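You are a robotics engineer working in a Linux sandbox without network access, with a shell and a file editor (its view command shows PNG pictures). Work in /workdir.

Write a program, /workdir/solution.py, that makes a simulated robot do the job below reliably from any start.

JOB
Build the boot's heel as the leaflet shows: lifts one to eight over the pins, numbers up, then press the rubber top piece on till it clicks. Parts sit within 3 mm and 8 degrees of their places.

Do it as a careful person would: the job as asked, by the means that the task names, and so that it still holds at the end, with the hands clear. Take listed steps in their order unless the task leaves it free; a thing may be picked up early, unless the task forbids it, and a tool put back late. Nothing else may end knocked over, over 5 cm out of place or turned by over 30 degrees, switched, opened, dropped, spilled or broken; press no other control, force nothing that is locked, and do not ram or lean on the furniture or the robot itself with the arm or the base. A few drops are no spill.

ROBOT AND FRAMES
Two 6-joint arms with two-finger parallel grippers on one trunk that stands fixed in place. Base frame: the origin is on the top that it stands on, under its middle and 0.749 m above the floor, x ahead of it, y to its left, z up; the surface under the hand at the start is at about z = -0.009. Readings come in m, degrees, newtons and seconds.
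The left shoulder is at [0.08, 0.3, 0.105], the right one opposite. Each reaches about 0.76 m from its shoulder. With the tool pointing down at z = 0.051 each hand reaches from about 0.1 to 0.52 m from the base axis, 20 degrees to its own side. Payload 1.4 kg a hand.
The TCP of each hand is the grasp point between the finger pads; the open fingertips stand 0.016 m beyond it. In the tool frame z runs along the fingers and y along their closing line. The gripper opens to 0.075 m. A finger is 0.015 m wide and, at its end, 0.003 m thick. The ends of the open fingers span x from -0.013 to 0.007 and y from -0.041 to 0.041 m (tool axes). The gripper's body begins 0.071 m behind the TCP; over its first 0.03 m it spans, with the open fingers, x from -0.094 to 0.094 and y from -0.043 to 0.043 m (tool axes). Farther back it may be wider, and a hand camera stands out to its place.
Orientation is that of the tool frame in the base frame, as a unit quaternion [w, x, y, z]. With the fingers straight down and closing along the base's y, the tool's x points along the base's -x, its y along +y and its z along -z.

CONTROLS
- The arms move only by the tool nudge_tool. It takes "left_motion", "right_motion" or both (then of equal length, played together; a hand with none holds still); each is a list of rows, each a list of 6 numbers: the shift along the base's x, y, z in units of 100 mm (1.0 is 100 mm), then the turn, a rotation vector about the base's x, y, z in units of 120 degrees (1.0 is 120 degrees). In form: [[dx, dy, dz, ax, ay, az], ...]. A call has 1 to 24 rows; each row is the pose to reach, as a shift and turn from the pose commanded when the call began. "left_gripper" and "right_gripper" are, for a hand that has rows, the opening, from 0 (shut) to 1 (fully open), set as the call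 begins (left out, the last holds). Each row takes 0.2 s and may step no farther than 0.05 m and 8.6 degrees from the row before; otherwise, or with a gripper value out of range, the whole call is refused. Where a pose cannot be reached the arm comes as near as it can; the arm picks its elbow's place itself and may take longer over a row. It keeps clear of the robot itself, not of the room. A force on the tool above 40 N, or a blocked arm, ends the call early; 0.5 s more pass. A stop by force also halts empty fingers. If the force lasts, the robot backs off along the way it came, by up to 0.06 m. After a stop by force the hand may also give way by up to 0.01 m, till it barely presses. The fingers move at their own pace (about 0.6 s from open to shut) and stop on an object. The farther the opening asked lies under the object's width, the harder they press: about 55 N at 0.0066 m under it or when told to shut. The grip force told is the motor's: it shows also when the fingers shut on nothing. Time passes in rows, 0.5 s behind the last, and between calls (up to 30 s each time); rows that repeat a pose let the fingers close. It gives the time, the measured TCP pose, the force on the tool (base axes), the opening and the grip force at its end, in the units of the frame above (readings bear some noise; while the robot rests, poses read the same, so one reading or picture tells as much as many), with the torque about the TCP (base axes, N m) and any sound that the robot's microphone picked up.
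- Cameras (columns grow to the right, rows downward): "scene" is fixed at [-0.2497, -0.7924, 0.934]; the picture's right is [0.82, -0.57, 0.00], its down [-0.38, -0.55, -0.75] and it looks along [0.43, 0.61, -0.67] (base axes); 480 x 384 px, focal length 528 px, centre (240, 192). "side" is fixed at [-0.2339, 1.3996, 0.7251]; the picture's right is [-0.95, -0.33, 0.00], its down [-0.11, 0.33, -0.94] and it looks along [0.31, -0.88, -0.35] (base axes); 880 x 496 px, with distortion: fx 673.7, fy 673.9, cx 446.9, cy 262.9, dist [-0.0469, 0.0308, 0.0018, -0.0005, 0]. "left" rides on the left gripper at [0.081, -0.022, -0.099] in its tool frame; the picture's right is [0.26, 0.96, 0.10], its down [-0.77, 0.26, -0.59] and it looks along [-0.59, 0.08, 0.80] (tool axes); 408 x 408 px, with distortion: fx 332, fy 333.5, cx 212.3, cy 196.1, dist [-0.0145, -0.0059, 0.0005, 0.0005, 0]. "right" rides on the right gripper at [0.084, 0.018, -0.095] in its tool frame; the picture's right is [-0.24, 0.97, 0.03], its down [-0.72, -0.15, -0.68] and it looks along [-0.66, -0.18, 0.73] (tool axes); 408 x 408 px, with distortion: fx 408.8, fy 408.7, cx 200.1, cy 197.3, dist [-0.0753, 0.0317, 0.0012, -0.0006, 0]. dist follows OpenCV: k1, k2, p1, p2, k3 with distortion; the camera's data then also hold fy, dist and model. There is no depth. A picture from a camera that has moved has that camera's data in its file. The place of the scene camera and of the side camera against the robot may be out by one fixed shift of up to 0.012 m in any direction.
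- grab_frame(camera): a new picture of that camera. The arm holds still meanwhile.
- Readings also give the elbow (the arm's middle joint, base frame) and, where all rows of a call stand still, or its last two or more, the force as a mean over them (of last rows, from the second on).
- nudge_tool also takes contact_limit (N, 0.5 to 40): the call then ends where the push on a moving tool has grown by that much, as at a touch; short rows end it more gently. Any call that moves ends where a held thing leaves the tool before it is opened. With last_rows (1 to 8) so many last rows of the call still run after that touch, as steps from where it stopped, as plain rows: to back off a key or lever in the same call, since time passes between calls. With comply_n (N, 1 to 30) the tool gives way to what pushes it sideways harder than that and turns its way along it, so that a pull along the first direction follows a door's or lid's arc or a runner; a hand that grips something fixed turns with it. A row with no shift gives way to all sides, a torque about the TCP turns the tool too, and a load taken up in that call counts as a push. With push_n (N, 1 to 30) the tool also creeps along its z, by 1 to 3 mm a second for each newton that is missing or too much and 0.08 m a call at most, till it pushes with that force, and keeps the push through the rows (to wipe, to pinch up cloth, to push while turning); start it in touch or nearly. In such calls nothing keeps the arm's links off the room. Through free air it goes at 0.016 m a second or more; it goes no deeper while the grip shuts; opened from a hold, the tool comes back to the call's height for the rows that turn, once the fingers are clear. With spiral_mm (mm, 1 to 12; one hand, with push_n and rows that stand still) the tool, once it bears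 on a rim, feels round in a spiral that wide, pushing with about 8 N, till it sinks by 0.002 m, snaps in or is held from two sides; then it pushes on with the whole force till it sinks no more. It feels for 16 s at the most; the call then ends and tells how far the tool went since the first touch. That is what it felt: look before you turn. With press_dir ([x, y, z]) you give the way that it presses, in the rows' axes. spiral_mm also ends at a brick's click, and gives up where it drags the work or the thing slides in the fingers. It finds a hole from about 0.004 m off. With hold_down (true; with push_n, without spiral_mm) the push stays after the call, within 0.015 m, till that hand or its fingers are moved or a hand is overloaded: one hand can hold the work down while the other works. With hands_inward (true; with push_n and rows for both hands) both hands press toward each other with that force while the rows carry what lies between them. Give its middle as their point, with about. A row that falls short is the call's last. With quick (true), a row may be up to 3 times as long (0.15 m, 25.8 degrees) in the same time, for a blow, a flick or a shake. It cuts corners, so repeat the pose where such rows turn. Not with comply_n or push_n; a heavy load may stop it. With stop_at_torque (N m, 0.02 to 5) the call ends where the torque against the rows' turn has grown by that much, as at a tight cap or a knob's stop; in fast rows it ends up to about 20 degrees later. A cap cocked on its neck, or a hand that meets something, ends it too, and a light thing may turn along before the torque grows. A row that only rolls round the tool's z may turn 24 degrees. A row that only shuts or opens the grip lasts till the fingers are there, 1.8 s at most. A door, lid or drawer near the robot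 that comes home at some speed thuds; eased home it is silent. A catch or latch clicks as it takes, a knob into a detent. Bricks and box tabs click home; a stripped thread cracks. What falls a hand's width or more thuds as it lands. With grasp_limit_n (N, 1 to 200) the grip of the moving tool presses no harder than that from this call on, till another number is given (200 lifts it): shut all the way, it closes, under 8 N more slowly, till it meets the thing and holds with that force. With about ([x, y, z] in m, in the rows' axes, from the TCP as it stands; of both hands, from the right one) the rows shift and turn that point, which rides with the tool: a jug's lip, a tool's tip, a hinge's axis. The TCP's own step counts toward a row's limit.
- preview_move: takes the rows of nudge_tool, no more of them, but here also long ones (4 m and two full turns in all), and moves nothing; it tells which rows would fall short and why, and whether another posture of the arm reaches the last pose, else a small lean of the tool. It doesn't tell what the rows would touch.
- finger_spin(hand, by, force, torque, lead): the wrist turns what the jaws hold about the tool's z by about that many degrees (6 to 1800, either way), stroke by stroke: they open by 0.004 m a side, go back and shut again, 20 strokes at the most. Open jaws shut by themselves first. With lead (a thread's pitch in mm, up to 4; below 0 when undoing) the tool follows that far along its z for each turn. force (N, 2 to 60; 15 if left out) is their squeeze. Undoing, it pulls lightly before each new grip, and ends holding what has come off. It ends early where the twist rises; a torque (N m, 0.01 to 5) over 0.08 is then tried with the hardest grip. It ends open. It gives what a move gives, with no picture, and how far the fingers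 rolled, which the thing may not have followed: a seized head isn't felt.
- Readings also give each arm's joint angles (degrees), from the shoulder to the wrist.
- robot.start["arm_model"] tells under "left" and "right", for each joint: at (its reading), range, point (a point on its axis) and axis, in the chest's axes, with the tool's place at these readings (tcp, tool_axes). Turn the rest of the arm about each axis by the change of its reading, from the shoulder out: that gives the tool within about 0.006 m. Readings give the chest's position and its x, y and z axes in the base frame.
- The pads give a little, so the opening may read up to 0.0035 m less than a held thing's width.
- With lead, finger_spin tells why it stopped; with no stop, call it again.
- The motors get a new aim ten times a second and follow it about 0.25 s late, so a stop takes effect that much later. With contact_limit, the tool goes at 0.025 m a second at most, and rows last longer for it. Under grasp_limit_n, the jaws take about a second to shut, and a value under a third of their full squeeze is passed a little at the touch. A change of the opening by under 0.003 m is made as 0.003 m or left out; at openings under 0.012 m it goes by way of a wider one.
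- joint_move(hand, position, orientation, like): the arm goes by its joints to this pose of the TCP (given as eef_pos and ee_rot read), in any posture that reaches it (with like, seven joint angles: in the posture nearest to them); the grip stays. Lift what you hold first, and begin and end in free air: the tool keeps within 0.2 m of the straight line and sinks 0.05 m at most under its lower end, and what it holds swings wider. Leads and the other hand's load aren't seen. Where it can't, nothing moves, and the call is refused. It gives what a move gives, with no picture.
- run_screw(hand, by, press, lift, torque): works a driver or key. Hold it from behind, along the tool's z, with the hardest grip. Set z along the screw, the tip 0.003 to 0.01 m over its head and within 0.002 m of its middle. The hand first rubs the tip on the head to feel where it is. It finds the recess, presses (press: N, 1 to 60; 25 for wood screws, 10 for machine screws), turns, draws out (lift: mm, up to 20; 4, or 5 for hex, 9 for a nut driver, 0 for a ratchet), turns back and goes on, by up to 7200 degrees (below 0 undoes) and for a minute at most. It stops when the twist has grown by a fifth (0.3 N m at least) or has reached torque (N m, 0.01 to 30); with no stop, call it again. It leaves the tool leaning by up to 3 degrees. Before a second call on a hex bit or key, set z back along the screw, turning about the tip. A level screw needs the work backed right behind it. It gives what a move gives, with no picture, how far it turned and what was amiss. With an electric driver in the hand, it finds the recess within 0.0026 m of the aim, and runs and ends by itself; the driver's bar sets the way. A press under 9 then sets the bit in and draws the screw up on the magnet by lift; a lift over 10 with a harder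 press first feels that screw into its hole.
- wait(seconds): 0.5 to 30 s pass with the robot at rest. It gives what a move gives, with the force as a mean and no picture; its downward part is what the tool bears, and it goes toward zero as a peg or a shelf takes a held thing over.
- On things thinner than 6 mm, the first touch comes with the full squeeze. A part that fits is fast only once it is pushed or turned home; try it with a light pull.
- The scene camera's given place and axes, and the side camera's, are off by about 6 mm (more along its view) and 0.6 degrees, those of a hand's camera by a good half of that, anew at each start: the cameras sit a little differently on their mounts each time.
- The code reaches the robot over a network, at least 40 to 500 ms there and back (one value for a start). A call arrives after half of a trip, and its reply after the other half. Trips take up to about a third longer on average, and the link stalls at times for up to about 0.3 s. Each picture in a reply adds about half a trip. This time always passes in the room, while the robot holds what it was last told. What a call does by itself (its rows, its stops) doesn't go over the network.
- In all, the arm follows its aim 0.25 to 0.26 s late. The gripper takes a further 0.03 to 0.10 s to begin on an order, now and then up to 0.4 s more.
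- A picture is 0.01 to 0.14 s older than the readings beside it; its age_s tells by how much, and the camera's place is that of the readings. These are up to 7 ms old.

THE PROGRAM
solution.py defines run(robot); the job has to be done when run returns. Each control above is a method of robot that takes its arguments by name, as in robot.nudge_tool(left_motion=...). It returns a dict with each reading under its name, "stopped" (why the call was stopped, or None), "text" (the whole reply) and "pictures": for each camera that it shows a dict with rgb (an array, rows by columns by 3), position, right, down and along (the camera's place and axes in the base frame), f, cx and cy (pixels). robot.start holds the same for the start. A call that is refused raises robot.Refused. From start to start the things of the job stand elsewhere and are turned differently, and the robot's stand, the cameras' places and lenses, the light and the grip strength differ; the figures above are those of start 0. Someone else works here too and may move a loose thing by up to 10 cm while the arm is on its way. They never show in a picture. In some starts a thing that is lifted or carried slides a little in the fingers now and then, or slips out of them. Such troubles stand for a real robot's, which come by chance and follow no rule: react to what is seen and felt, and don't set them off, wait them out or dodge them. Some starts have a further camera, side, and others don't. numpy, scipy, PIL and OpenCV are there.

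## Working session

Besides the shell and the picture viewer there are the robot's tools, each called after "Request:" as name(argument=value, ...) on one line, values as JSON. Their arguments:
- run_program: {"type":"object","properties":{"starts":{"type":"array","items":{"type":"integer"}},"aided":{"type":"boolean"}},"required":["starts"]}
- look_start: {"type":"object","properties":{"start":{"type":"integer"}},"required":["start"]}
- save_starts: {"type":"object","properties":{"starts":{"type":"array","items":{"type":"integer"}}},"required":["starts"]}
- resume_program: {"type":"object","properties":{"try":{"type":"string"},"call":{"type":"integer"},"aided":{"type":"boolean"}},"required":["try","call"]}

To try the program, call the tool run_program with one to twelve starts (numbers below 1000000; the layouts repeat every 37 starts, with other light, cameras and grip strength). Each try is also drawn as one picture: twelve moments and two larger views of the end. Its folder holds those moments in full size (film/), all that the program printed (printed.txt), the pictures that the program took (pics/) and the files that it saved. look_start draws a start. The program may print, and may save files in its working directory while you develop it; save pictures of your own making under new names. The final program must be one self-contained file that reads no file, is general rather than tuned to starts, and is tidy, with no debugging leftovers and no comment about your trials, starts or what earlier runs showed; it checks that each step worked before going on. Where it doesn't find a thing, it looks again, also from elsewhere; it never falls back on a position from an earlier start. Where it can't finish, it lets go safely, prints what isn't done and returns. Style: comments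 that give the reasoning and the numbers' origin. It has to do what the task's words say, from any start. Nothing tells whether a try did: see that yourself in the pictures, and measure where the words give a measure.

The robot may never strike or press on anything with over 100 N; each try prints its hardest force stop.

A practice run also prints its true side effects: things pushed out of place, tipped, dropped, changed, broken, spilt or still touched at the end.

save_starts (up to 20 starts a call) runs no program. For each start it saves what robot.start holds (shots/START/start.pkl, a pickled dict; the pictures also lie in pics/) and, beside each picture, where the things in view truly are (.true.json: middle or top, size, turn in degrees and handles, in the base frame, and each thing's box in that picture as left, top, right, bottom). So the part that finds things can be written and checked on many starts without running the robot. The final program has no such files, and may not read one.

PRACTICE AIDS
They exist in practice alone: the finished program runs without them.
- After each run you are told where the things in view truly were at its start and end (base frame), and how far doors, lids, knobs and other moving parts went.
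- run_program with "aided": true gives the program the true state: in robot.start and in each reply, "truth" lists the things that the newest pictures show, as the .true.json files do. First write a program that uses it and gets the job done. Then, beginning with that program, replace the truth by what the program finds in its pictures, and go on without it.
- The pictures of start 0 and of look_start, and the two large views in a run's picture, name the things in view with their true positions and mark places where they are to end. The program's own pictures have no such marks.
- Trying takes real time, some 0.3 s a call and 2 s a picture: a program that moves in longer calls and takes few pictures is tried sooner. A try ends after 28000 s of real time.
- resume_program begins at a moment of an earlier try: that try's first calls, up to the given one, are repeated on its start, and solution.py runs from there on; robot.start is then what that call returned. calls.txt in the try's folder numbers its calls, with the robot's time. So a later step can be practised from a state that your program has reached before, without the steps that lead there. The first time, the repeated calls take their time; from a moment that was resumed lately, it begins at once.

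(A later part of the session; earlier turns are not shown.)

```bash
cd /workdir/dev && cat src/f_job.py
```

```text
# ---------------------------------------------------------------------------------- the job

# `tool` is the tool's frame in the part's frame.
Grasp = collections.namedtuple("Grasp", "arm tool opening use cost")
# A frame at which a part is taken or set down, what each grasp costs there, and the grasps that
# the robot has been asked about.
Station = collections.namedtuple("Station", "frame costs asked")


class Moved(Trouble):
    """The part does not lie as the plan had it."""


def grip_depth(held):
    """How far the fingers reach below the top face of a part at this frame in the tool's frame."""
    return -apply(inv(held), PAD_END)[:, 2].min()


def next_try(tried, heights, sight):
    """Where the holes are likeliest to take the pins, which they do from 1.2 mm off, after the
    part has come to rest at these offsets and heights. The camera errs more along its line of
    sight than across it, and a part that rests too high is farther off than it seemed."""
    spots, level = grid(8 * MM, 8 * MM, 0.25 * MM), np.median(heights)
    ahead = unit(sight * [1, 1, 0])
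    apart = spots - sight * [1, 1, 0] / sight[2] * level * abs(level) / (abs(level) + 1.5 * MM)
    chance = (1 + (apart @ ahead / (2.2 * MM)) ** 2
              + (apart @ np.cross(UP, ahead) / (1.6 * MM)) ** 2) ** -2.5
    for spot, height in zip(tried, heights):              # a try that sank a little was close
        hint = np.interp(level - height, [MM, 1.8 * MM], [-0.85, 4])
        chance *= 1 + hint * np.exp(-(norm(spots - spot) / (1.2 * MM)) ** 4)
    return spots.reshape(-1, 3)[blur(chance, 3).argmax()]


class Job(Bench):
    """Puts the parts on, one at a time: `number` is the part in work and `arm` the arm at it."""

    HOVER = 45 * MM                       # from here the camera has a part well in view
    CLEARANCE = 14 * MM                   # the fingers come down up to 4 mm off the middle

    def __init__(self, robot):
        super().__init__(robot)
        self.number, self.arm = 1, self.arms[0]
        self.taken_at = None              # the tool's frame when it shut on that part
        self.lost_at = None               # where to begin the search for a part
        self.failed = []                  # (grasp, frame) wherever this part has not worked out
        self.uppermost = None             # the lift that went on last

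    def measure_heel(self):
        """Look at the pins from every side that each arm can reach."""
        views = []
        for arm in self.arms[::-1]:
            for q in self.viewpoints(arm, apply(self.heel.frame, 30 * MM * UP), 0.21):
                with contextlib.suppress(Trouble):
                    self.park_other(arm)
                    self.travel(arm, q)
                    views.append(arm.look())
                    self.map.add(views[-1])
                    self.note_lifts(views[-1], 30 * MM)
        lifts = [view.sightings for view in views]
        for reach in (14, 6, 5):
            for view, sightings in zip(views, lifts):
                pins = pin_sighting(view, self.heel.frame, self.map.scale, 0, reach)
                view.sightings = sightings + [(self.heel, pins)]
            self.map.fit(2, 30)
            self.map.fit()

    def place_of(self, number):
        """A part's frame on the finished heel."""
        height = (number - 1) * LIFT_THICK + part_size(number)[2]
        return raised(self.heel.frame, height * self.map.scale)

    def over_pins(self, gap):
        """The part's frame with this gap between its underside and the pins' tips."""
        height = PIN_LENGTH + part_size(self.number)[2]
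        return raised(self.heel.frame, height * self.map.scale + gap)

    def height_over(self, frame):
        return (self.arm.where() @ self.held)[2, 3] - frame[2, 3]

    def grasps(self, frame):
        """Ways to take the part by its edges, each with each arm: across its middle, lengthwise,
        or across it near the flat edge, which serves only to move it or to turn it over."""
        length, width, thick = part_size(self.number) * self.map.scale
        ribs, middle = self.ribs_under(frame), FLAT_EDGE * self.map.scale - length / 2
        holds = (0, 0), (2, 0), (1, middle), (3, middle), (0, 13 * MM), (2, 13 * MM)
        for (quarter, along), lean in itertools.product(holds, range(-36, 55, 6)):
            axes, lengthwise = tool_axes(quarter * 90 * DEG, lean * DEG), quarter % 2
            # A part caught by the fingers' very ends pops out, but fingers that touch the ribs
            # drag the light board. So they reach past its underside only beside the ribs.
            beside = ribs is not None and abs(ribs @ frame[:3, :3] @ axes[:, 1]) < 0.3
            place = [along, 0, 0] - axes @ PAD_MIDDLE
            place[2] = (-2.5 if beside else 0.5) * MM - thick - (PAD_END @ axes[2]).min()
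            use = "build" if along <= 0 else "turn" if (quarter, lean) == (2, 42) else "move"
            for arm in self.arms:
                yield Grasp(arm, pose(axes, place), length if lengthwise else width, use,
                            2 * lengthwise + 3 * (use != "build") + (lean / 16) ** 2)

    def effort(self, grasp, frame, height):
        """How awkward it is to bring a part down to this frame from that much higher. Grasps
        like those that have failed there count as worse."""
        arm, cost, q = grasp.arm, 0, None
        for tool in (raised(frame @ grasp.tool, height), frame @ grasp.tool):
            q = arm.aim(tool, q)
            if q is None:
                return np.inf
            slack, room = arm.slack(q) - 1.5 * DEG, self.room(arm.balls(q)).min()
            if slack <= 0 or room < -4 * MM:
                return np.inf
            cost += 3 * DEG / slack + 15 * np.exp(-room / (5 * MM))
            cost += 3 * norm(tool[:3, 3] - arm.points[0])
        for other, where in self.failed:
            if norm(change_to(where, frame) / np.repeat([20 * MM, 15 * DEG], 3)) < 1:
                unlike = norm(grasp.tool - other.tool).sum()
                cost += 4 * abs(grasp.tool[:, 1] @ other.tool[:, 1])
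                cost += 12 * (other.arm is arm) / (1 + 3 * unlike)
        return cost

    def is_allowed(self, grasp, frame):
        """Whether the robot lets the hand get there, which is in doubt only near its own body."""
        arm = grasp.arm
        if frame[0, 3] > 0.25:
            return True
        self.park_other(arm)
        arm.grip(grasp.opening + self.CLEARANCE)
        q = arm.solve(frame @ grasp.tool)
        high, low = arm.stroke(q, 0.1, 0.05)[-1], arm.stroke(q, -7 * MM, 0.05)[-1]
        return "24 (" not in arm.preview(upright(arm.q), upright(q), high, low)   # the last row

    def spots(self, arms):
        """Bare spots near the part, away from the camera's pole, and about 0.33 m from these
        shoulders, where a hand turns most freely."""
        others = np.array([thing.frame[:3, 3] for thing in self.parts.values()])
        spots = self.bare_spots[norm(self.bare_spots[:, None] - others).min(1) > 0.09]
        detour = 0.3 * norm(spots - self.parts[self.number].frame[:3, 3])
        detour += np.maximum(0.22 - norm(spots), 0)
        detour += sum(abs(norm(spots - arm.points[0]) - 0.33) for arm in arms)
        return spots[np.argsort(detour)]

    def plan(self):
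        """The grasp to take the part with, and the frame to lay it down at, or None to go on to
        the heel. It is laid down to tip it over, or where no grasp suits both ends of its way."""
        part, place = self.parts[self.number], self.place_of(self.number)
        grasps, yaws = list(self.grasps(part.frame)), np.arange(0, 360, 30) * DEG
        own = np.array([grasp.cost for grasp in grasps])

        def station(frame, wanted, height=self.HOVER):
            return Station(frame, np.array([self.effort(grasp, frame, height) if want else np.inf
                                            for grasp, want in zip(grasps, wanted)]), set())

        def carry(start, end, bound=np.inf):
            """The least cost from one station to another, and the grasp for it. One that the
            robot objects to is left as a last resort, since the soft arm hangs below its aim."""
            while True:
                index = np.argmin(own + start.costs + end.costs)
                cost = (own + start.costs + end.costs)[index]
                doubtful = [stop for stop in (start, end) if index not in stop.asked]
                if cost >= bound or not doubtful:
                    return cost, grasps[index]
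                doubtful[0].asked.add(index)
                if not self.is_allowed(grasps[index], doubtful[0].frame):
                    doubtful[0].costs[index] += 40
        here = station(part.frame, own < np.inf)
        final = [grasp.use == ("turn" if part.upturned else "build") for grasp in grasps]
        if part.upturned:                 # held 18 degrees past upright, with the hand off the mat
            tipped = pose(rot([0, -108 * DEG, 0]), 48 * MM * UP)
            ends = [station(flat_pose(spot, yaw) @ tipped, final)
                    for arm in self.arms for spot in self.spots([arm])[:12:3] for yaw in yaws]
            end = min(ends, key=lambda end: (end.costs + np.minimum(here.costs, 20)).min())
        else:
            end = station(place, final, self.over_pins(20 * MM)[2, 3] - place[2, 3])
        best = *carry(here, end), end.frame if part.upturned else None
        spots = self.spots([grasps[stop.costs.argmin()].arm for stop in (here, end)])[:30:3]
        rests = [(0, spot + UP * part_size(self.number)[2] * self.map.scale) for spot in spots]
        if part.frame[2, 3] < self.map.bench + 0.06:      # it can also be turned where it lies
            rests.insert(1, (3 * (self.ribs_under(part.frame) is not None), part.frame[:3, 3]))
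        for count, (risk, spot) in enumerate(rests):
            if best[0] < (14 if count == 0 else 18 + 2 * count):
                break
            for yaw in yaws + yaw_of(part.frame):
                rest = station(flat_pose(spot, yaw), np.minimum(here.costs, end.costs) < best[0])
                for checked in (False, True):
                    (first, grasp), (second, _) = (carry(*leg, best[0] if checked else 0)
                                                   for leg in ((here, rest), (rest, end)))
                    if first + risk + second >= best[0]:
                        break
                else:
                    best = first + risk + second, grasp, rest.frame
        if best[0] == np.inf:
            raise Trouble("no arm can bring it to the heel")
        return best[1:]

    def observe(self, arm):
        """Take a picture, bring the map up to date, and tell whether it shows the part loose."""
        view, number, scale = arm.look(), self.number, self.map.scale

        def sighted():
            return any(thing is self.parts.get(number) for thing, _ in view.sightings)
        self.map.add(view)
        if self.stacked:                  # behind the pins, that lift's number could be misread
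            view.hide(apply(self.uppermost.frame, circle(8 * MM, 6)))
        if number not in self.parts:      # the leaflet has drawings of the parts
            view.hide(apply(self.leaflet @ pose(rot([0, LEAFLET_LEAN, 0])),
                            [[0, y, z] for y in (-0.2, 0.2) for z in (0.03, 0.3)]))
        self.note_lifts(view)
        if number != TOP and not sighted():
            self.note_upturned_lift(view, number)
        thing = self.parts.get(number)
        if thing and (thing.tilt > DEG or not sighted()):     # the outline shows in shadow too
            spread = np.r_[np.full(3, 3 * MM + thing.leeway / 3), np.full(2, DEG + 2 * thing.tilt), 4 * DEG]
            frame = fit_part(view, thing.frame, scale, number, spread)
            if outline_support(view, frame, scale, number) > 0.75:
                view.sightings.append((thing, part_sighting(view, frame, scale, number)))
        if number == TOP and not sighted():
            self.note_top_piece(view)
        self.map.fit(2, 30)
        self.refit([view])
        if sighted():
            upturned = shows_underside(view, self.parts[number].frame, scale, number)
            if upturned is not None:
                self.parts[number].upturned = upturned
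        return sighted()

    def search(self):
        """Look where the part was last, then all over the bench, and once it is found, from
        two more sides."""
        def around(point):
            stops = [(arm, q) for arm in self.arms for q in self.viewpoints(arm, point, 0.24)]
            return sorted(stops, key=lambda stop: stop[0] is not self.arm)

        def shows_from(arm, q):
            with contextlib.suppress(Trouble):
                self.park_other(arm)
                self.arm = arm
                self.travel(arm, q, OPEN)
                return self.observe(arm)
        stops = [] if self.lost_at is None else around(np.r_[self.lost_at[:2], self.map.bench + 0.06])
        stops += [(arm, q) for reach in (0, 25) for arm in self.arms for q in sweep_postures(reach)
                  if self.room(arm.balls(q)).min() > 20 * MM]
        if not any(shows_from(*stop) for stop in stops):
            raise Trouble("it is nowhere to be seen")
        for stop in around(self.parts[self.number].frame[:3, 3])[:4:2]:
            shows_from(*stop)

    def take(self, grasp):
        """Come down over the part in two steps, with a look at each, then grip and lift it."""
        arm, planned = grasp.arm, copy.copy(self.parts[self.number])
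        self.arm, self.lost_at, arm.clicked = arm, planned.frame[:3, 3], False
        self.park_other(arm)
        self.travel(arm, arm.aim(raised(planned.frame @ grasp.tool, self.HOVER)), OPEN)
        for near in (False, True):
            if not self.observe(arm):
                del self.parts[self.number]
                raise Moved("it is no longer where it was")
            part = self.parts[self.number]
            change = change_to(part.frame, planned.frame)
            if (norm(change[:3]) > (4 if near else 12) * MM or norm(change[3:]) > 10 * DEG
                    or part.upturned != planned.upturned):
                raise Moved("it lies otherwise than before")
            if not near:
                planned = copy.copy(part)
                arm.grip(grasp.opening + self.CLEARANCE)
                arm.land(raised(part.frame @ grasp.tool, 16 * MM), MM)
        # Away from the boards the map's heights are less sure, so the fingers feel for the mat.
        feel = self.ribs_under(part.frame) is None and part.frame[2, 3] < self.map.bench + 0.017
        touched = arm.lower((part.frame @ grasp.tool)[2, 3] - 5 * MM * feel) and feel
        if grip_depth(inv(arm.where()) @ part.frame) < (0 if feel else 3 * MM):
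            raise Trouble("the fingers do not get down beside it")
        arm.grip(0)
        del self.parts[self.number]
        if not -MM < grasp.opening - arm.read("width") < GIVE:
            raise Trouble("the fingers did not shut on its edges")
        self.taken_at = arm.where()
        self.held = inv(self.taken_at) @ part.frame
        if touched:
            past = grip_depth(self.held) - part_size(self.number)[2] * self.map.scale
            self.held = self.held @ pose(place=-past * UP)
        arm.rise(self.HOVER + 10 * MM * feel)
        self.rise_clear()
        self.see_held(self.held[:3, 2] if touched else None)

    def see_held(self, sure=None):
        """Measure how the part sits in the fingers. Gives the view, with the part masked out.
        One picture hardly tells the part's distance, so unless the part has slid, it keeps its
        place along the line of sight, or along another `sure` direction."""
        arm, number, scale = self.arm, self.number, self.map.scale
        view = arm.look()
        self.map.add(view)
        view.hide_hand(self.map.mount(arm), PAD_HULL)
        sure = unit(((self.held - arm.mount)[:3, 3] if sure is None else sure) * [1, 0, 1])
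        axes = view.tool[:3, :3] @ np.c_[sure, [0, 1, 0], np.cross(sure, [0, 1, 0])]

        def fit(shift, pitch, give):
            guess = nudged(view.tool @ self.held, np.r_[axes[:, 2] * shift, axes[:, 1] * pitch])
            spread = [give, 2 * MM, 2 * MM, 0.3 * DEG, 3 * DEG, 0.1 * DEG]
            for reaches in (5, 4, 3), (14, 9, 5, 4, 3):
                frame = fit_part(view, guess, scale, number, spread, axes, reaches)
                yield outline_support(view, frame, scale, number) - 0.08 * (give > MM), frame
        fits = list(fit(0, 0, 0.01 * MM))
        if max(support for support, _ in fits) < 0.8:
            for shift, pitch in itertools.product((-6, -2, 2, 6), (-10, 0, 10)):
                fits += fit(shift * MM, pitch * DEG, 1.5 * MM)
        support, frame = max(fits, key=lambda fit: fit[0])
        if support < 0.45:
            raise Trouble("it does not sit well in the fingers")
        self.held = inv(view.tool) @ frame
        if grip_depth(self.held) < 1.5 * MM:
            raise Trouble("it is about to slip from the fingers")
        view.hide_hand(self.map.mount(arm))
        outline = part_outline(number)[0]
        view.hide(apply(frame, np.vstack([outline, outline - UP * part_size(number)[2]]) * scale))
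        return view

    def lay_down(self, tool, drop=0):
        """Let go of the part with the tool at this frame, from where it settles by `drop`."""
        arm = self.arm
        self.travel(arm, arm.aim(raised(tool, self.HOVER)))
        arm.land(raised(tool, 12 * MM), 1.5 * MM)
        arm.rise(tool[2, 3] + 1.5 * MM - arm.where()[2, 3], 3 * MM)
        arm.grip(arm.read("width") + 20 * MM)
        rest, self.held, self.lost_at = tool @ self.held, None, tool[:3, 3]
        arm.rise(self.HOVER)
        if rest[2, 2] > 0.9:
            self.parts[self.number] = self.lying_at(raised(rest, -drop), 2 * MM)
            self.observe(arm)

    def note_heel(self, view, shift=np.zeros(3)):
        """Tie a view to the heel by what shows of the pins and of the uppermost lift. `shift`
        tells where these are to be sought, if not where the map has them."""
        scale, covered = self.map.scale, self.stacked * LIFT_THICK
        for moved, reach in ((pose(place=shift), 4 if self.stacked else 9), (np.eye(4), 3)):
            view.sightings = []
            if covered < PIN_LENGTH - 5 * MM:
                pins = pin_sighting(view, moved @ self.heel.frame, scale, covered, reach + 1)
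                view.sightings.append((self.heel, pins))
            if self.stacked:
                edges = part_sighting(view, moved @ self.uppermost.frame, scale, self.stacked, reach)
                view.sightings.append((self.uppermost, edges))
            self.map.fit(1, 30)
            self.map.fit(2)

    def approach(self):
        """Carry the part to over the heel, so high and so far beyond it that the uppermost
        lift's number shows under its near edge."""
        arm, camera = self.arm, (inv(self.held) @ self.arm.mount)[:3, 3]
        gap = 22 * MM + max(self.stacked - 2, 0) * LIFT_THICK
        hidden = max(45 * MM - (norm(camera[:2]) - 28 * MM) * 55 * MM / camera[2], 0)
        for beyond in (hidden * bool(self.stacked), 0):
            frame = self.over_pins(20 * MM) @ pose(place=-beyond * unit(camera * [1, 1, 0]))
            q = arm.aim(frame @ inv(self.held))
            if q is not None:
                q = arm.stroke(q, gap - 20 * MM, 10 * MM)[-1]
                if self.room(arm.balls(q)).min() > 10 * MM:
                    break
        self.travel(arm, q)
        view = self.see_held()
        if self.stacked:
            match, shift = find_number(view, self.uppermost.frame, self.map.scale, self.stacked)
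            if match > NUMBER_MATCH:
                self.note_heel(view, shift)

    def line_up(self, aside):
        """Hold the part just over the pins, or that far aside; gives how far aside it got. One
        picture shows both, so the arm's errors cancel."""
        arm, unread = self.arm, np.zeros(6)       # what the picture shows and the readings do not
        for _ in range(4):
            goal = nudged(self.over_pins(6 * MM) @ inv(self.held), np.r_[aside, 0, 0, 0] - unread)
            arm.land(goal)
            view = self.see_held()
            self.note_heel(view)
            unread = change_to(view.tool, arm.where())
            reached = (view.tool @ self.held - self.heel.frame)[:3, 3] * [1, 1, 0]
            if norm(reached - aside) < 0.65 * MM:
                break
        return reached

    def set_on_pins(self):
        """Set the part down lightly, again and again, till its holes take the pins. Feeling round
        under a push is no use: that bends the soft wrist and turns the part in the fingers."""
        arm, aside, tried, heights = self.arm, np.zeros(3), [], []
        self.approach()
        for _ in range(10):
            tried.append(self.line_up(aside))
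            arm.sink(min(19 * MM, self.height_over(self.place_of(self.number)) + MM))
            if self.is_on_pins(max(np.median(heights or 0), 0)):
                return
            heights.append(self.height_over(self.over_pins(0)))
            sight = (arm.where() @ (self.held - arm.mount))[:3, 3]
            aside = next_try(np.array(tried), np.array(heights), sight)
            arm.rise(-self.height_over(self.over_pins(25 * MM)), 4 * MM)
        raise Trouble("its holes do not find the pins")

    def is_on_pins(self, tips):
        """Whether the part has sunk below the pins' tips, which were felt at this height. The
        top piece sinks by about 2.5 mm before its sockets bind; a lift slides on freely."""
        view, depth = self.see_held(), tips - self.height_over(self.over_pins(0))
        frame = view.tool @ self.held
        if norm((frame - self.heel.frame)[:2, 3]) > 10 * MM:
            raise Trouble("it has slid off the pins")
        if self.number == TOP:
            return depth > 1.7 * MM
        return depth > 6 * MM or (depth > 3 * MM and pins_in_holes(view, frame, self.map.scale))

    def thread(self):
        """Bring a lift down the pins, till it or the fingers are just over the stack."""
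        self.set_on_pins()
        past = max(grip_depth(self.held) - LIFT_THICK, 0)
        self.arm.rise(min(past + MM - self.height_over(self.place_of(self.number)), 0), 4 * MM)
        self.let_go()

    def press_on(self):
        """Set the top piece on the pins and press it. Where the fingers' ends bear on the lift
        below, or the bending wrist prises it up, the shut fingertips then press on its middle."""
        self.set_on_pins()
        arm, place = self.arm, self.place_of(TOP)
        axes = (place @ inv(self.held))[:3, :3]
        arm.press(8, 16, 24)
        if not arm.clicked and norm((arm.where() @ self.held - place)[:3, 3]) > 6 * MM:
            raise Trouble("it has slid off the pins")
        self.let_go()
        if not arm.clicked:
            corner = min(PAD_END @ axes.T, key=UP.dot)
            arm.grip(0)
            arm.land(pose(axes, place[:3, 3] + 12 * MM * UP - corner), MM)
            arm.sink(18 * MM)
            arm.press(10, 20, 30, 30)
            arm.rise(self.HOVER, opening=0)
            arm.grip(OPEN)

    def let_go(self):
        self.held = None
        self.arm.grip(OPEN)
        self.arm.rise(self.HOVER)

    def rise_clear(self):
        """Go straight up till the hand may move sideways; it stays some 12 mm under its command."""
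        place = self.map.true_tool(self.arm, self.arm.q)[:3, 3]
        at_heel = norm((place - self.heel.frame[:3, 3])[:2]) < 0.06
        height = (self.heel.frame[2, 3] + 0.105 if at_heel else self.map.bench + 0.06) - place[2]
        if height > 0:
            self.arm.rise(height)

    def lies_home(self):
        """Look whether the part lies in its place on the heel, and if so book it."""
        view, place, scale = self.arm.look(), self.place_of(self.number), self.map.scale
        self.map.add(view)
        self.rise_clear()
        if self.number == TOP:
            frame = fit_part(view, place, scale, TOP, [MM, MM, MM, DEG / 2, DEG / 2, 3 * DEG])
            if self.arm.clicked and outline_support(view, frame, scale, TOP) > 0.6:
                self.stacked = TOP
        else:
            match, shift = find_number(view, place, scale, self.number, 3 * MM)
            if match > NUMBER_MATCH:
                self.stacked = self.number
                self.uppermost = Thing(place, self.number * LIFT_THICK, heel=self.heel)
                self.note_heel(view, shift)
        return self.stacked == self.number

    def check_heel(self):
        """Whether the part lies home, as seen from where the hand is or from another side."""
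        if self.lies_home():
            return True
        for q in self.viewpoints(self.arm, self.place_of(self.number)[:3, 3], 0.2):
            self.travel(self.arm, q)
            if self.lies_home():
                return True
        return False

    def recover(self):
        """Get the hand empty and clear; a part that it still holds goes back where it lay."""
        arm = self.arm
        if self.held is not None:
            with contextlib.suppress(Trouble):
                arm.grip(0)
                if arm.read("width") > part_size(self.number)[1] * self.map.scale - GIVE:
                    self.rise_clear()
                    self.lay_down(self.taken_at)
            self.lost_at = arm.where()[:3, 3]
        with contextlib.suppress(Trouble):
            self.let_go()
            arm.relax()                   # a move that fell short has taken the command with it

    def put_on(self, number):
        """Get one part onto the heel, beginning anew whenever a step has not worked."""
        self.number, self.lost_at, self.failed = number, None, []
        for _ in range(15):
            if number not in self.parts:
                self.search()
            grasp, rest = self.plan()
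            where = self.parts[number].frame
            try:
                self.take(grasp)
                where = self.place_of(number) if rest is None else rest
                if rest is None:
                    self.lost_at = where[:3, 3]
                    (self.press_on if number == TOP else self.thread)()
                else:
                    past = max(grip_depth(self.held) - part_size(number)[2], 0)
                    self.lay_down(raised(rest @ inv(self.held), past), past)
            except Trouble as trouble:
                print(f"Part {number}: {trouble}.")
                if not isinstance(trouble, Moved):
                    self.failed.append((grasp, where))
                self.recover()
            if norm((self.lost_at - self.heel.frame[:3, 3])[:2]) < 0.04 and self.check_heel():
                return
        raise Trouble("fifteen attempts have failed")


def run(robot):
    job = Job(robot)
    try:
        job.survey()
        job.measure_heel()
        for number in range(1, TOP + 1):
            job.put_on(number)
        print("The heel is built: eight lifts, and the top piece has clicked home.")
    except Trouble as trouble:
        names = [f"lift {number}" for number in range(job.stacked + 1, TOP)] + ["the top piece"]
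        print(f"Stopped at {names[0]}: {trouble}. Not on the heel: {', '.join(names)}.")
    with contextlib.suppress(Trouble):
        job.park_other(None)
```

```bash
cd /workdir/dev && cat src/b_see.py
```

```text
# ---------------------------------------------------------------------------------- pictures

class View:
    """One hand-camera picture. `pose` is the best guess at where the camera truly was."""

    def __init__(self, picture, arm, q, lag, width):
        self.rgb = np.asarray(picture["rgb"], np.uint8)
        self.focal = np.array([picture["f"], picture.get("fy", picture["f"])])
        self.centre = np.array([picture["cx"], picture["cy"]]) - 0.5
        self.dist = np.asarray(picture.get("dist", np.zeros(5)), float)
        self.pose = camera_pose(picture)
        self.arm, self.lag, self.width = arm, lag, width
        self.q = arm.ik(self.pose @ inv(arm.mount), q)    # finer than the rounded joint readings
        self.free = np.ones(self.rgb.shape[:2], np.uint8)
        self.sightings = []

    def project(self, points, camera=None):
        local = apply(inv(self.pose if camera is None else camera), points)
        x, y = np.moveaxis(local[..., :2] / np.maximum(local[..., 2:], 0.005), -1, 0)
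        k1, k2, p1, p2, k3 = self.dist
        r2 = np.minimum(x * x + y * y, 1.0)               # the lens model ends with the picture
        gain = 1 + r2 * (k1 + r2 * (k2 + r2 * k3)) + 2 * np.clip(p1 * y + p2 * x, -0.01, 0.01)
        return np.stack([x * gain + p2 * r2, y * gain + p1 * r2], -1) * self.focal + self.centre

    def sample(self, pixels, image=None):
        image = np.asarray(self.rgb if image is None else image, np.float32)
        flat = np.clip(pixels.reshape(-1, 2), -9, 9999).astype(np.float32)
        rows = np.resize(flat, (len(flat) // 256 + 1, 256, 2))    # remap wants a picture's shape
        values = cv2.remap(image, rows, None, cv2.INTER_LINEAR)
        return values.reshape(-1, *image.shape[2:])[:len(flat)].reshape(
            pixels.shape[:-1] + image.shape[2:])

    def shows(self, pixels):
        return self.sample(pixels, self.free) > 0.99

    def hide(self, points, camera=None, rim=3):
        """Leave out of account what lies behind the convex hull of these points."""
        hull = cv2.convexHull(self.project(points, camera).round().astype(np.int32))
        cv2.fillConvexPoly(self.free, hull, 0)
        cv2.polylines(self.free, [hull], True, 0, 2 * rim)

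    def hide_hand(self, mount, hull=FINGER_HULL):
        self.free[:] = 0
        self.free[2:-2, 2:-2] = 1
        self.hide(GRIPPER_FRONT, mount)
        for side in (-1, 1):
            self.hide((hull + [0, self.width / 2, 0]) * [1, side, 1], mount)


class Sighting:
    """Points of a thing (in its frame, at middle size) seen at pixels, along given directions."""

    def __init__(self, points, pixels, normals, sigma):
        self.points, self.pixels, self.normals = points, pixels, normals
        self.sigma = np.broadcast_to(sigma, len(points))

    def __add__(self, other):
        return Sighting(*(np.concatenate([vars(self)[key], vars(other)[key]])
                          for key in ("points", "pixels", "normals", "sigma")))

    def misfit(self, view, frame, scale, camera=None):
        """Residuals in sigmas, their gradients by the points' places, and those places."""
        places = apply(frame, self.points * scale)
        probes = places + np.vstack([np.zeros(3), 1e-5 * np.eye(3)])[:, None]
        miss = ((view.project(probes, camera) - self.pixels) * self.normals).sum(-1) / self.sigma
        return miss[0], (miss[1:] - miss[0]).T / 1e-5, places


def spot_sighting(points, pixels, sigma):
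    return Sighting(np.repeat(points, 2, 0), np.repeat(pixels, 2, 0),
                    np.tile(np.eye(2), (len(points), 1)), sigma)


def by_change(gradient, places, origin):
    """Gradients by the points' places, turned into gradients by a change of their frame."""
    return np.c_[gradient, np.cross(places - origin, gradient)]


def find_fingertips(views):
    """The fingers stand still in the picture while the mat passes behind them."""
    view = views[0]
    mat = np.percentile([v.rgb[..., 1] - v.rgb[..., 0].astype(np.float32) for v in views], 80, 0)
    low, high = np.percentile(mat, [8, 70])
    labels = ndimage.label(mat < low + 0.45 * (high - low))[0]
    tips, pixels = [], []
    for side in (-1, 1):
        tip = (FINGER_TIP + [0, view.width / 2, 0]) * [1, side, 1]
        end, root = view.project([tip, tip - [0.015, 0, 0.03]], view.arm.mount)
        label = labels[tuple(np.clip(root[::-1].astype(int), 0, np.array(mat.shape) - 1))]
        finger = np.argwhere(labels == label)[:, ::-1]
        finger = finger[norm(finger - end) < 60]
        if label and len(finger):
            along = unit(end - root)
            reach = finger @ along
            apex = finger[reach > reach.max() - 1.5].mean(0)
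            if norm(apex - end) < 45 and apex.min() > 3 and apex[0] < mat.shape[1] - 4:
                tips.append(tip)
                pixels.append(apex + along * (reach.max() - apex @ along + 0.3))
    return spot_sighting(np.reshape(tips, (-1, 3)), np.reshape(pixels, (-1, 2)), 0.8)


def centre_hole(view, frame, place):
    """The middle of the dark round hole near this place in the frame's plane, or None."""
    spots = grid(4.4 * MM, 4.4 * MM, 0.2 * MM)
    radius = norm(spots)
    for _ in range(3):
        pixels = view.project(place + spots @ frame[:3, :3].T)
        red = view.sample(pixels, view.rgb[..., 0])
        dark = np.median(red[radius < 1.8 * MM])
        light = np.median(red[abs(radius - 4 * MM) < 0.4 * MM])
        if dark > 0.8 * light or not view.shows(pixels[radius < 3 * MM]).all():
            return None
        weight = np.clip(0.5 + ((dark + light) / 2 - red) / (0.4 * (light - dark) + 1), 0, 1)
        weight *= radius < 3.8 * MM
        place = place + frame[:3, :3] @ np.tensordot(weight, spots, 2) / weight.sum()
    misshape = abs(weight - (radius < HOLE_RADIUS)).sum() / (radius < HOLE_RADIUS).sum()
    return place if misshape < 0.5 else None


@functools.lru_cache(None)
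def glyph(number):
    """A number's ink on the points of number_field(), about as blurred as a camera shows it."""
    ink = np.array([[".+#".find(c) / 2 for c in row.split()[number - 1]]
                    for row in NUMBERS.strip().split("\n")], np.float32)
    ink = np.pad(ink.repeat(4, 0).repeat(4, 1), [(9, 9), (5, 5)])
    return blur(cv2.resize(ink, None, fx=0.5, fy=0.5, interpolation=cv2.INTER_AREA), 1.3)


def number_field(margin=0):
    """Points on the print, which shows half a millimetre over the bevelled edges."""
    return grid(6 * MM + margin, 9 * MM + margin, 0.5 * MM) + 0.5 * MM * UP


def strokes(view, frame, scale, margin=0):
    """The dark and the light strokes between a lift's holes, rid of shadows. Even numbers are
    printed dark on light leather, and odd ones light on dark."""
    pixels = view.project(apply(frame, number_field(margin + 4 * MM) * scale))
    face = blur(np.log(view.sample(pixels, view.rgb[..., 1]) + 15), 0.8)
    disc = cv2.getStructuringElement(cv2.MORPH_ELLIPSE, (17, 17))
    return [(cv2.morphologyEx(face, kind, disc) * view.shows(pixels))[8:-8, 8:-8]
            for kind in (cv2.MORPH_BLACKHAT, cv2.MORPH_TOPHAT)]


def number_scores(view, frame, scale):
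    """How well the face between the holes matches each number."""
    marks = strokes(view, frame, scale, 0.5 * MM)
    scores = [cv2.matchTemplate(marks[number % 2], glyph(number), cv2.TM_CCOEFF_NORMED).max()
              for number in range(1, TOP)]
    shown = view.shows(view.project(apply(frame, number_field() * scale))).mean() > 0.9
    return np.array(scores) * shown


def find_number(view, frame, scale, number, reach=7 * MM):
    """Seek the number of a lift on the pins near this frame: (match, shift of the frame).
    The stack's layers are too much alike to tell by their edges which is the uppermost."""
    behind = -unit(apply(inv(frame), view.pose[:3, 3]) * [1, 1, 0])
    apart = number_field() - HOLES[:, None, None]
    apart -= behind * np.maximum(apart @ behind, 0)[..., None]
    beside_pins = (norm(apart).min(0) > PIN_RADIUS + MM).astype(np.float32)
    match = cv2.matchTemplate(strokes(view, frame, scale, reach)[number % 2], glyph(number),
                              cv2.TM_CCOEFF_NORMED, mask=beside_pins)
    match = np.where(abs(match) <= 1, match, 0)
    shift = grid(reach, reach, 0.5 * MM).reshape(-1, 3)[match.argmax()]
    return match.max(), frame[:3, :3] @ shift * scale


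def hole_sighting(view, frame, scale):
    """A hole's middle is found to 0.1 pixel. Light on its wall makes it seem 0.2 mm deeper
    and shifts it by some 0.07 mm."""
    sigma = 0.1 + 0.07 * MM * view.focal[0] / norm(frame[:3, 3] - view.pose[:3, 3])
    return spot_sighting(HOLES - 0.2 * MM * UP, view.project(apply(frame, HOLES * scale)), sigma)


def find_hole_pairs(view, plane, reach):
    """Pairs of holes within `reach` of the plane's origin, each way round: (frame, scale)."""
    places = apply(plane, grid(reach, reach, 0.8 * MM))
    pixels = view.project(places)
    red = blur(np.log(view.sample(pixels, view.rgb[..., 0]) + 15), 0.7)
    rim = np.min([np.roll(red, step, (0, 1)) for step in circle(5, 12)[:, :2].round().astype(int)],
                 axis=0)
    darker = blur(rim - blur(red, 1.3), 0.9) * view.shows(pixels)
    holes = [centre_hole(view, plane, places[index]) for index in peaks(darker, 9, 0.1)[:40]]
    for first, second in itertools.permutations([h for h in holes if h is not None], 2):
        scale = norm(second - first) / norm(HOLES[1] - HOLES[0])
        if 0.8 < scale < 1.22:
            ahead, normal = unit(second - first), plane[:3, 2]
            yield pose(np.c_[ahead, np.cross(normal, ahead), normal], (first + second) / 2), scale


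def shows_underside(view, frame, scale, number):
    """A lift's underside is blank. The top piece's has two sockets, a quarter darker than the
    rubber round them, where its tread differs by a twentieth at most."""
    if not view.shows(view.project(apply(frame, number_field() * [2.6, 1, 0] * scale))).all():
        return None
    if number != TOP:
        return np.percentile(strokes(view, frame, scale)[number % 2][:, 4:-4], 90) < 0.12

    def light(radius):
        spots = apply(frame, (HOLES[:, None] + circle(radius, 12)) * scale)
        return np.log(view.sample(view.project(spots)) + 10).mean((1, 2))
    return (light(5 * MM) - light(1.2 * MM)).min() > 0.15


def find_upturned_lift(view, plane, reach, number):
    """A blank face with this lift's holes and outline: (frame, scale), or None."""
    best = 0.75, None
    for frame, scale in find_hole_pairs(view, plane, reach):
        if shows_underside(view, frame, scale, number):
            fit = fit_part(view, frame, scale, number, [0.2 * MM] * 3 + [8 * DEG, 8 * DEG, DEG])
            support = outline_support(view, fit, scale, number)
            if support > best[0]:
                best = support, (frame, scale)
    return best[1]


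def find_lifts(view, plane, reach):
    """The lifts whose numbers show in about this plane: {number: (frame, scale)}."""
    found, best = {}, {}
    for frame, scale in find_hole_pairs(view, plane, reach):
        scores = number_scores(view, frame, scale)
        number = int(scores.argmax()) + 1
        if scores.max() > 0.8:
            merit = scores.max() + 0.5 * outline_support(view, frame, scale, number)
            if merit > best.get(number, 0):               # the outline tells an 8's way round
                best[number], found[number] = merit, (frame, scale)
    return {number: lift for number, lift in found.items()
            if all(best[number] >= best[other] or norm(lift[0][:3, 3] - rival[0][:3, 3]) > 5 * MM
                   for other, rival in found.items())}


def edge_profiles(view, frame, scale, points, tangents, reach):
    """Looks across a thing's edges. Gives their pixels and normals, the steps along the normals
    (half pixels, out to `reach`) and the colour's change per pixel, against the brightness."""
    pixels = view.project(apply(frame, points * scale))
    along = unit(view.project(apply(frame, points * scale + tangents * 0.1 * MM)) - pixels)
    normals = along[:, ::-1] * [-1, 1]
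    steps = np.arange(-2 * reach, 2 * reach + 1) / 2
    spots = (pixels[:, None, None] + normals[:, None, None] * steps[:, None, None]
             + along[:, None, None] * np.arange(-2, 3)[:, None])
    colours = view.sample(spots).mean(2)
    change = norm(ndimage.gaussian_filter1d(colours, 1.4, axis=1, order=1, mode="nearest")) * 2
    change /= norm(colours).mean(1, keepdims=True) + 50
    return pixels, normals, steps, change * view.shows(spots).all(2)


def crests(profiles, steps, weights):
    """The step at which each profile has its best crest, and the crest's height."""
    before, middle, after = profiles[:, :-2], profiles[:, 1:-1], profiles[:, 2:]
    height = middle * (middle >= np.maximum(before, after)) * (np.minimum(before, after) > 0)
    shift = 0.25 * (after - before) / np.maximum(2 * middle - before - after, 1e-9)
    best = np.arange(len(profiles)), (height * weights[..., 1:-1]).argmax(1)
    return (steps[1:-1] + shift)[best], height[best]


def edge_sighting(view, frame, scale, points, tangents, reach, sigma):
    pixels, normals, steps, change = edge_profiles(view, frame, scale, points, tangents, reach)
    offset, height = crests(change, steps, 1 / (1 + (steps / reach) ** 2))
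    clear = height > 0.015
    return Sighting(points[clear], (pixels + normals * offset[:, None])[clear], normals[clear], sigma)


def part_edges(view, frame, scale, number):
    """Points and tangents of the edges that show: round the top face, and the bottom's near
    side. On black rubber only the silhouette counts, and so does a wall too thin to make out.
    The edges are bevelled, so they show a few tenths of a millimetre inside the part."""
    points, tangents = part_outline(number)
    outward = np.cross(tangents, UP)
    points = points - 0.1 * MM * outward
    camera = apply(inv(frame), view.pose[:3, 3])
    facing = (outward * unit(camera - points * scale)).sum(1)
    wall = facing * LIFT_THICK * view.focal[0] / norm(camera)
    top = (facing < 0) | (wall > 5) & (number != TOP)
    points = np.vstack([(points - np.outer(np.where(facing > 0, 0.35, 0.13), MM * UP))[top],
                        points[facing > 0] - UP * (part_size(number)[2] - 0.2 * MM)])
    shown = view.shows(view.project(apply(frame, points * scale)))
    return points[shown], np.vstack([tangents[top], tangents[facing > 0]])[shown]


def part_sighting(view, frame, scale, number, reach=3):
    return edge_sighting(view, frame, scale, *part_edges(view, frame, scale, number), reach, 1)


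def outline_support(view, frame, scale, number):
    """The share of a part's edges that the picture has within about a pixel."""
    miss = part_sighting(view, frame, scale, number, 4).misfit(view, frame, scale)[0]
    return np.exp(-miss ** 2 / 4).sum() / max(len(part_edges(view, frame, scale, number)[0]), 25)


def fit_part(view, frame, scale, number, spread, axes=np.eye(3), reaches=(12, 8, 5, 3)):
    """The frame at which a part matches one picture. `spread` tells how far the given frame
    may be off, along and about the axes."""
    guess, stiffness = frame, np.kron(np.eye(2), axes.T) / np.array(spread)[:, None]
    for reach in reaches:
        sighting = part_sighting(view, frame, scale, number, reach)
        for _ in range(3):
            miss, gradient, places = sighting.misfit(view, frame, scale)
            weight = (1 + (4 * miss * sighting.sigma / reach) ** 2) ** -0.5
            rows = np.vstack([by_change(gradient, places, frame[:3, 3]) * weight[:, None], stiffness])
            misses = np.r_[miss * weight, stiffness @ change_to(frame, guess)]
            frame = nudged(frame, -np.linalg.lstsq(rows, misses, rcond=None)[0])
    return frame


def pin_sighting(view, heel, scale, covered, reach):
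    """The pins' sides above the height up to which lifts cover them; on the bare sole also the
    pins' feet. Their tips are left out: they shine, and melt into the leaflet behind them."""
    camera = apply(inv(heel), view.pose[:3, 3])
    toward = unit(camera * [1, 1, 0])
    across = np.cross(UP, toward)
    sides = sorted((hole + way * PIN_RADIUS * across for hole in HOLES for way in (-1, 1)),
                   key=across.dot)
    if abs(HOLES[0] @ across) < PIN_RADIUS + MM:          # one pin stands before the other
        sides = sides[::3]
    points = np.array([side + UP * height for side in sides
                       for height in np.arange(covered + MM, PIN_LENGTH - 3 * MM, 3 * MM)])
    pixels, normals, steps, change = edge_profiles(view, heel, scale, points, UP, reach)
    shift = steps[np.sqrt(change).sum(0).argmax()]
    offset, height = crests(change, steps, abs(steps - shift) <= 3)
    clear = height > 0.015
    sighting = Sighting(points[clear], (pixels + normals * offset[:, None])[clear], normals[clear], 1)
    if not covered:
        heel = heel @ pose(place=across * shift * norm(camera - 0.025 * UP) / view.focal[0])
        feet = edge_sighting(view, heel, scale, HOLES + toward * PIN_RADIUS, across, reach, 0.5)
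        sighting += feet
    return sighting


def pins_in_holes(view, frame, scale):
    """Whether both holes of a lift are filled with steel, which is bluer than the leather."""
    def blueness(points):
        red, _, blue = view.sample(view.project(apply(frame, (HOLES[:, None] + points) * scale))).mean(1).T
        return np.log((blue + 8) / (red + 8))
    beside = np.array([[0, y, 0] for y in (-7, -5.5, 5.5, 7)]) * MM
    return (blueness(circle(0.7 * MM, 6) + MM * UP) - blueness(beside)).min() > 0.12


def match_shape(views, cue, centre, reach, step, inside, outside, yaws=np.arange(0, 360, 3) * DEG):
    """The level frame near `centre` at which cue(rgb) is high at the inside points and low at
    the outside points in all views. The points lie on a few heights."""
    places = centre + grid(reach, reach, step)
    points = np.vstack([inside, outside])
    weights = np.r_[np.full(len(inside), 1 / len(inside)), np.full(len(outside), -1 / len(outside))]
    cues = [cue(view.rgb.astype(np.float32)) for view in views]
    layers = {}
    for height in np.unique(points[:, 2]):
        pixels = [view.project(places + UP * height) for view in views]
        shown = np.array([view.shows(spots) for view, spots in zip(views, pixels)])
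        values = np.array([view.sample(*pair) for view, pair in zip(views, zip(pixels, cues))])
        layers[height] = ((values - 0.4) * shown).sum(0) / (shown.sum(0) + 0.3)
    half, best = int(norm(points[:, :2]).max() / step) + 1, (-1, None)
    for yaw in yaws:
        columns, rows = (half + (points @ rot(UP * yaw).T)[:, :2] / [step, -step]).round().astype(int).T
        score = 0
        for height, layer in layers.items():
            kernel = np.zeros((2 * half + 1, 2 * half + 1))
            np.add.at(kernel, (rows, columns), weights * (points[:, 2] == height))
            score = score + cv2.filter2D(layer, -1, kernel, borderType=cv2.BORDER_CONSTANT)
        if score.max() > best[0]:
            best = score.max(), flat_pose(places.reshape(-1, 3)[score.argmax()], yaw)
    return best


def find_heel(views, centre, scale):
    """The heel's frame: first by the sole's outline, then by the two pins on it."""
    def warm(rgb):                        # the sole is far redder than blue, unlike mat and stand
        return np.clip((rgb[..., 0] - rgb[..., 2]) / (rgb[..., 0] + rgb[..., 2] + 20) / 0.15, 0, 1)

    def thin_dark(rgb):
        red = blur(np.log(rgb[..., 0] + 15), 0.7)
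        return np.minimum(cv2.morphologyEx(red, cv2.MORPH_BLACKHAT, np.ones((11, 11))) / 0.4, 1)
    points = (grid(0.135, 0.07, 4 * MM) + [0.075, 0.013, 0]).reshape(-1, 3)
    points[:, 2] = np.digitize(points[:, 0], [0.05, 0.09]) * 0.012      # the forefoot is higher
    depth = np.array([cv2.pointPolygonTest(np.float32(SOLE / MM), point[:2] / MM, True)
                      for point in points])
    sole = match_shape(views, warm, centre, 0.3, 3 * MM,
                       points[depth > 0] * scale, points[(depth < 0) & (depth > -14)] * scale)[1]
    views = [view for view in views if view.shows(view.project(sole[:3, 3]))]
    pins = np.vstack([HOLES * scale + UP * height * MM for height in (2, 7, 12, 20)])
    around = np.vstack([pin + circle(6 * MM, 4) for pin in pins[:2]] + [pins[:2] - UP * 9 * MM] * 4)
    return match_shape(views, thin_dark, sole[:3, 3], 35 * MM, 0.7 * MM, pins, around,
                       yaw_of(sole) + np.arange(-5, 6) * DEG)[1]


def find_leaflet(views, bench):
    """The frame at the middle of the white leaflet's foot, with x the way that it leans."""
    def white(rgb):
        return np.clip((rgb.min(2) / (rgb.max(2) + 1) - 0.75) / 0.15, 0, 1) * (rgb.max(2) > 110)
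    (width, length), slope = LEAFLET_SIZE, np.tan(LEAFLET_LEAN)
    heights = np.linspace(0, 0.8 * length * np.cos(LEAFLET_LEAN), 4) + 0.015
    across = np.linspace(-0.47, 0.47, 21) * width
    beside = [[z * slope, side * 0.55 * width, z] for z in heights for side in (-1, 1)]
    return match_shape(views, white, np.array([0.45, 0, bench]), 0.65, 10 * MM,
                       np.array([[z * slope, y, z] for z in heights for y in across]),
                       np.array(beside + [[-0.025, y, heights[0]] for y in across]))


def mat_counts(views, places):
    """For each place: how many views show it, and how many of them show the green mat."""
    shown = mat = 0
    for view in views:
        pixels = view.project(places)
        red, green, blue = np.moveaxis(view.sample(pixels, blur(view.rgb, 1.5)), -1, 0)
        shown += view.shows(pixels)
        mat += view.shows(pixels) & (green > 1.15 * red + 8) & (blue < 1.4 * green)
    return shown, mat


def find_top_piece(view, plane, reach, scale):
    """The frame of the black part if it lies in about this plane, else None."""
    places = apply(plane, grid(reach, reach, 2 * MM))
    pixels = view.project(places - UP * TOP_THICK / 2)
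    shown, rgb = view.shows(pixels), view.sample(pixels)
    light, colour = np.log(rgb.max(-1) + 15), np.ptp(rgb, axis=-1) / (rgb.max(-1) + 15)

    def ring(image, radius):
        return [np.roll(image, step, (0, 1)) for step in circle(radius, 16)[:, :2].round().astype(int)]
    core = np.sort(ring(np.where(shown, light, 6), 7) + ring(light, 3), axis=0)[-5]
    darker = np.clip(np.sort(ring(light * shown, 16), axis=0)[5] - core, 0, 1)
    # Rubber is grey and lies on something coloured, unlike brown lifts or the leaflet's drawings.
    darker *= np.mean(ring(colour, 16), 0) > np.mean(ring(colour, 5), 0) + 0.08
    best = 0.86, None
    for index in peaks(blur(darker, 1.5), 15, 0.2)[:3]:
        for yaw in np.arange(0, 360, 45) * DEG:
            frame = fit_part(view, flat_pose(places[index], yaw), scale, TOP,
                             [5 * MM, 5 * MM, 3 * MM, DEG, DEG, 30 * DEG])
            support = outline_support(view, frame, scale, TOP)
            if support > best[0]:
                best = support, frame
    return best[1]
```

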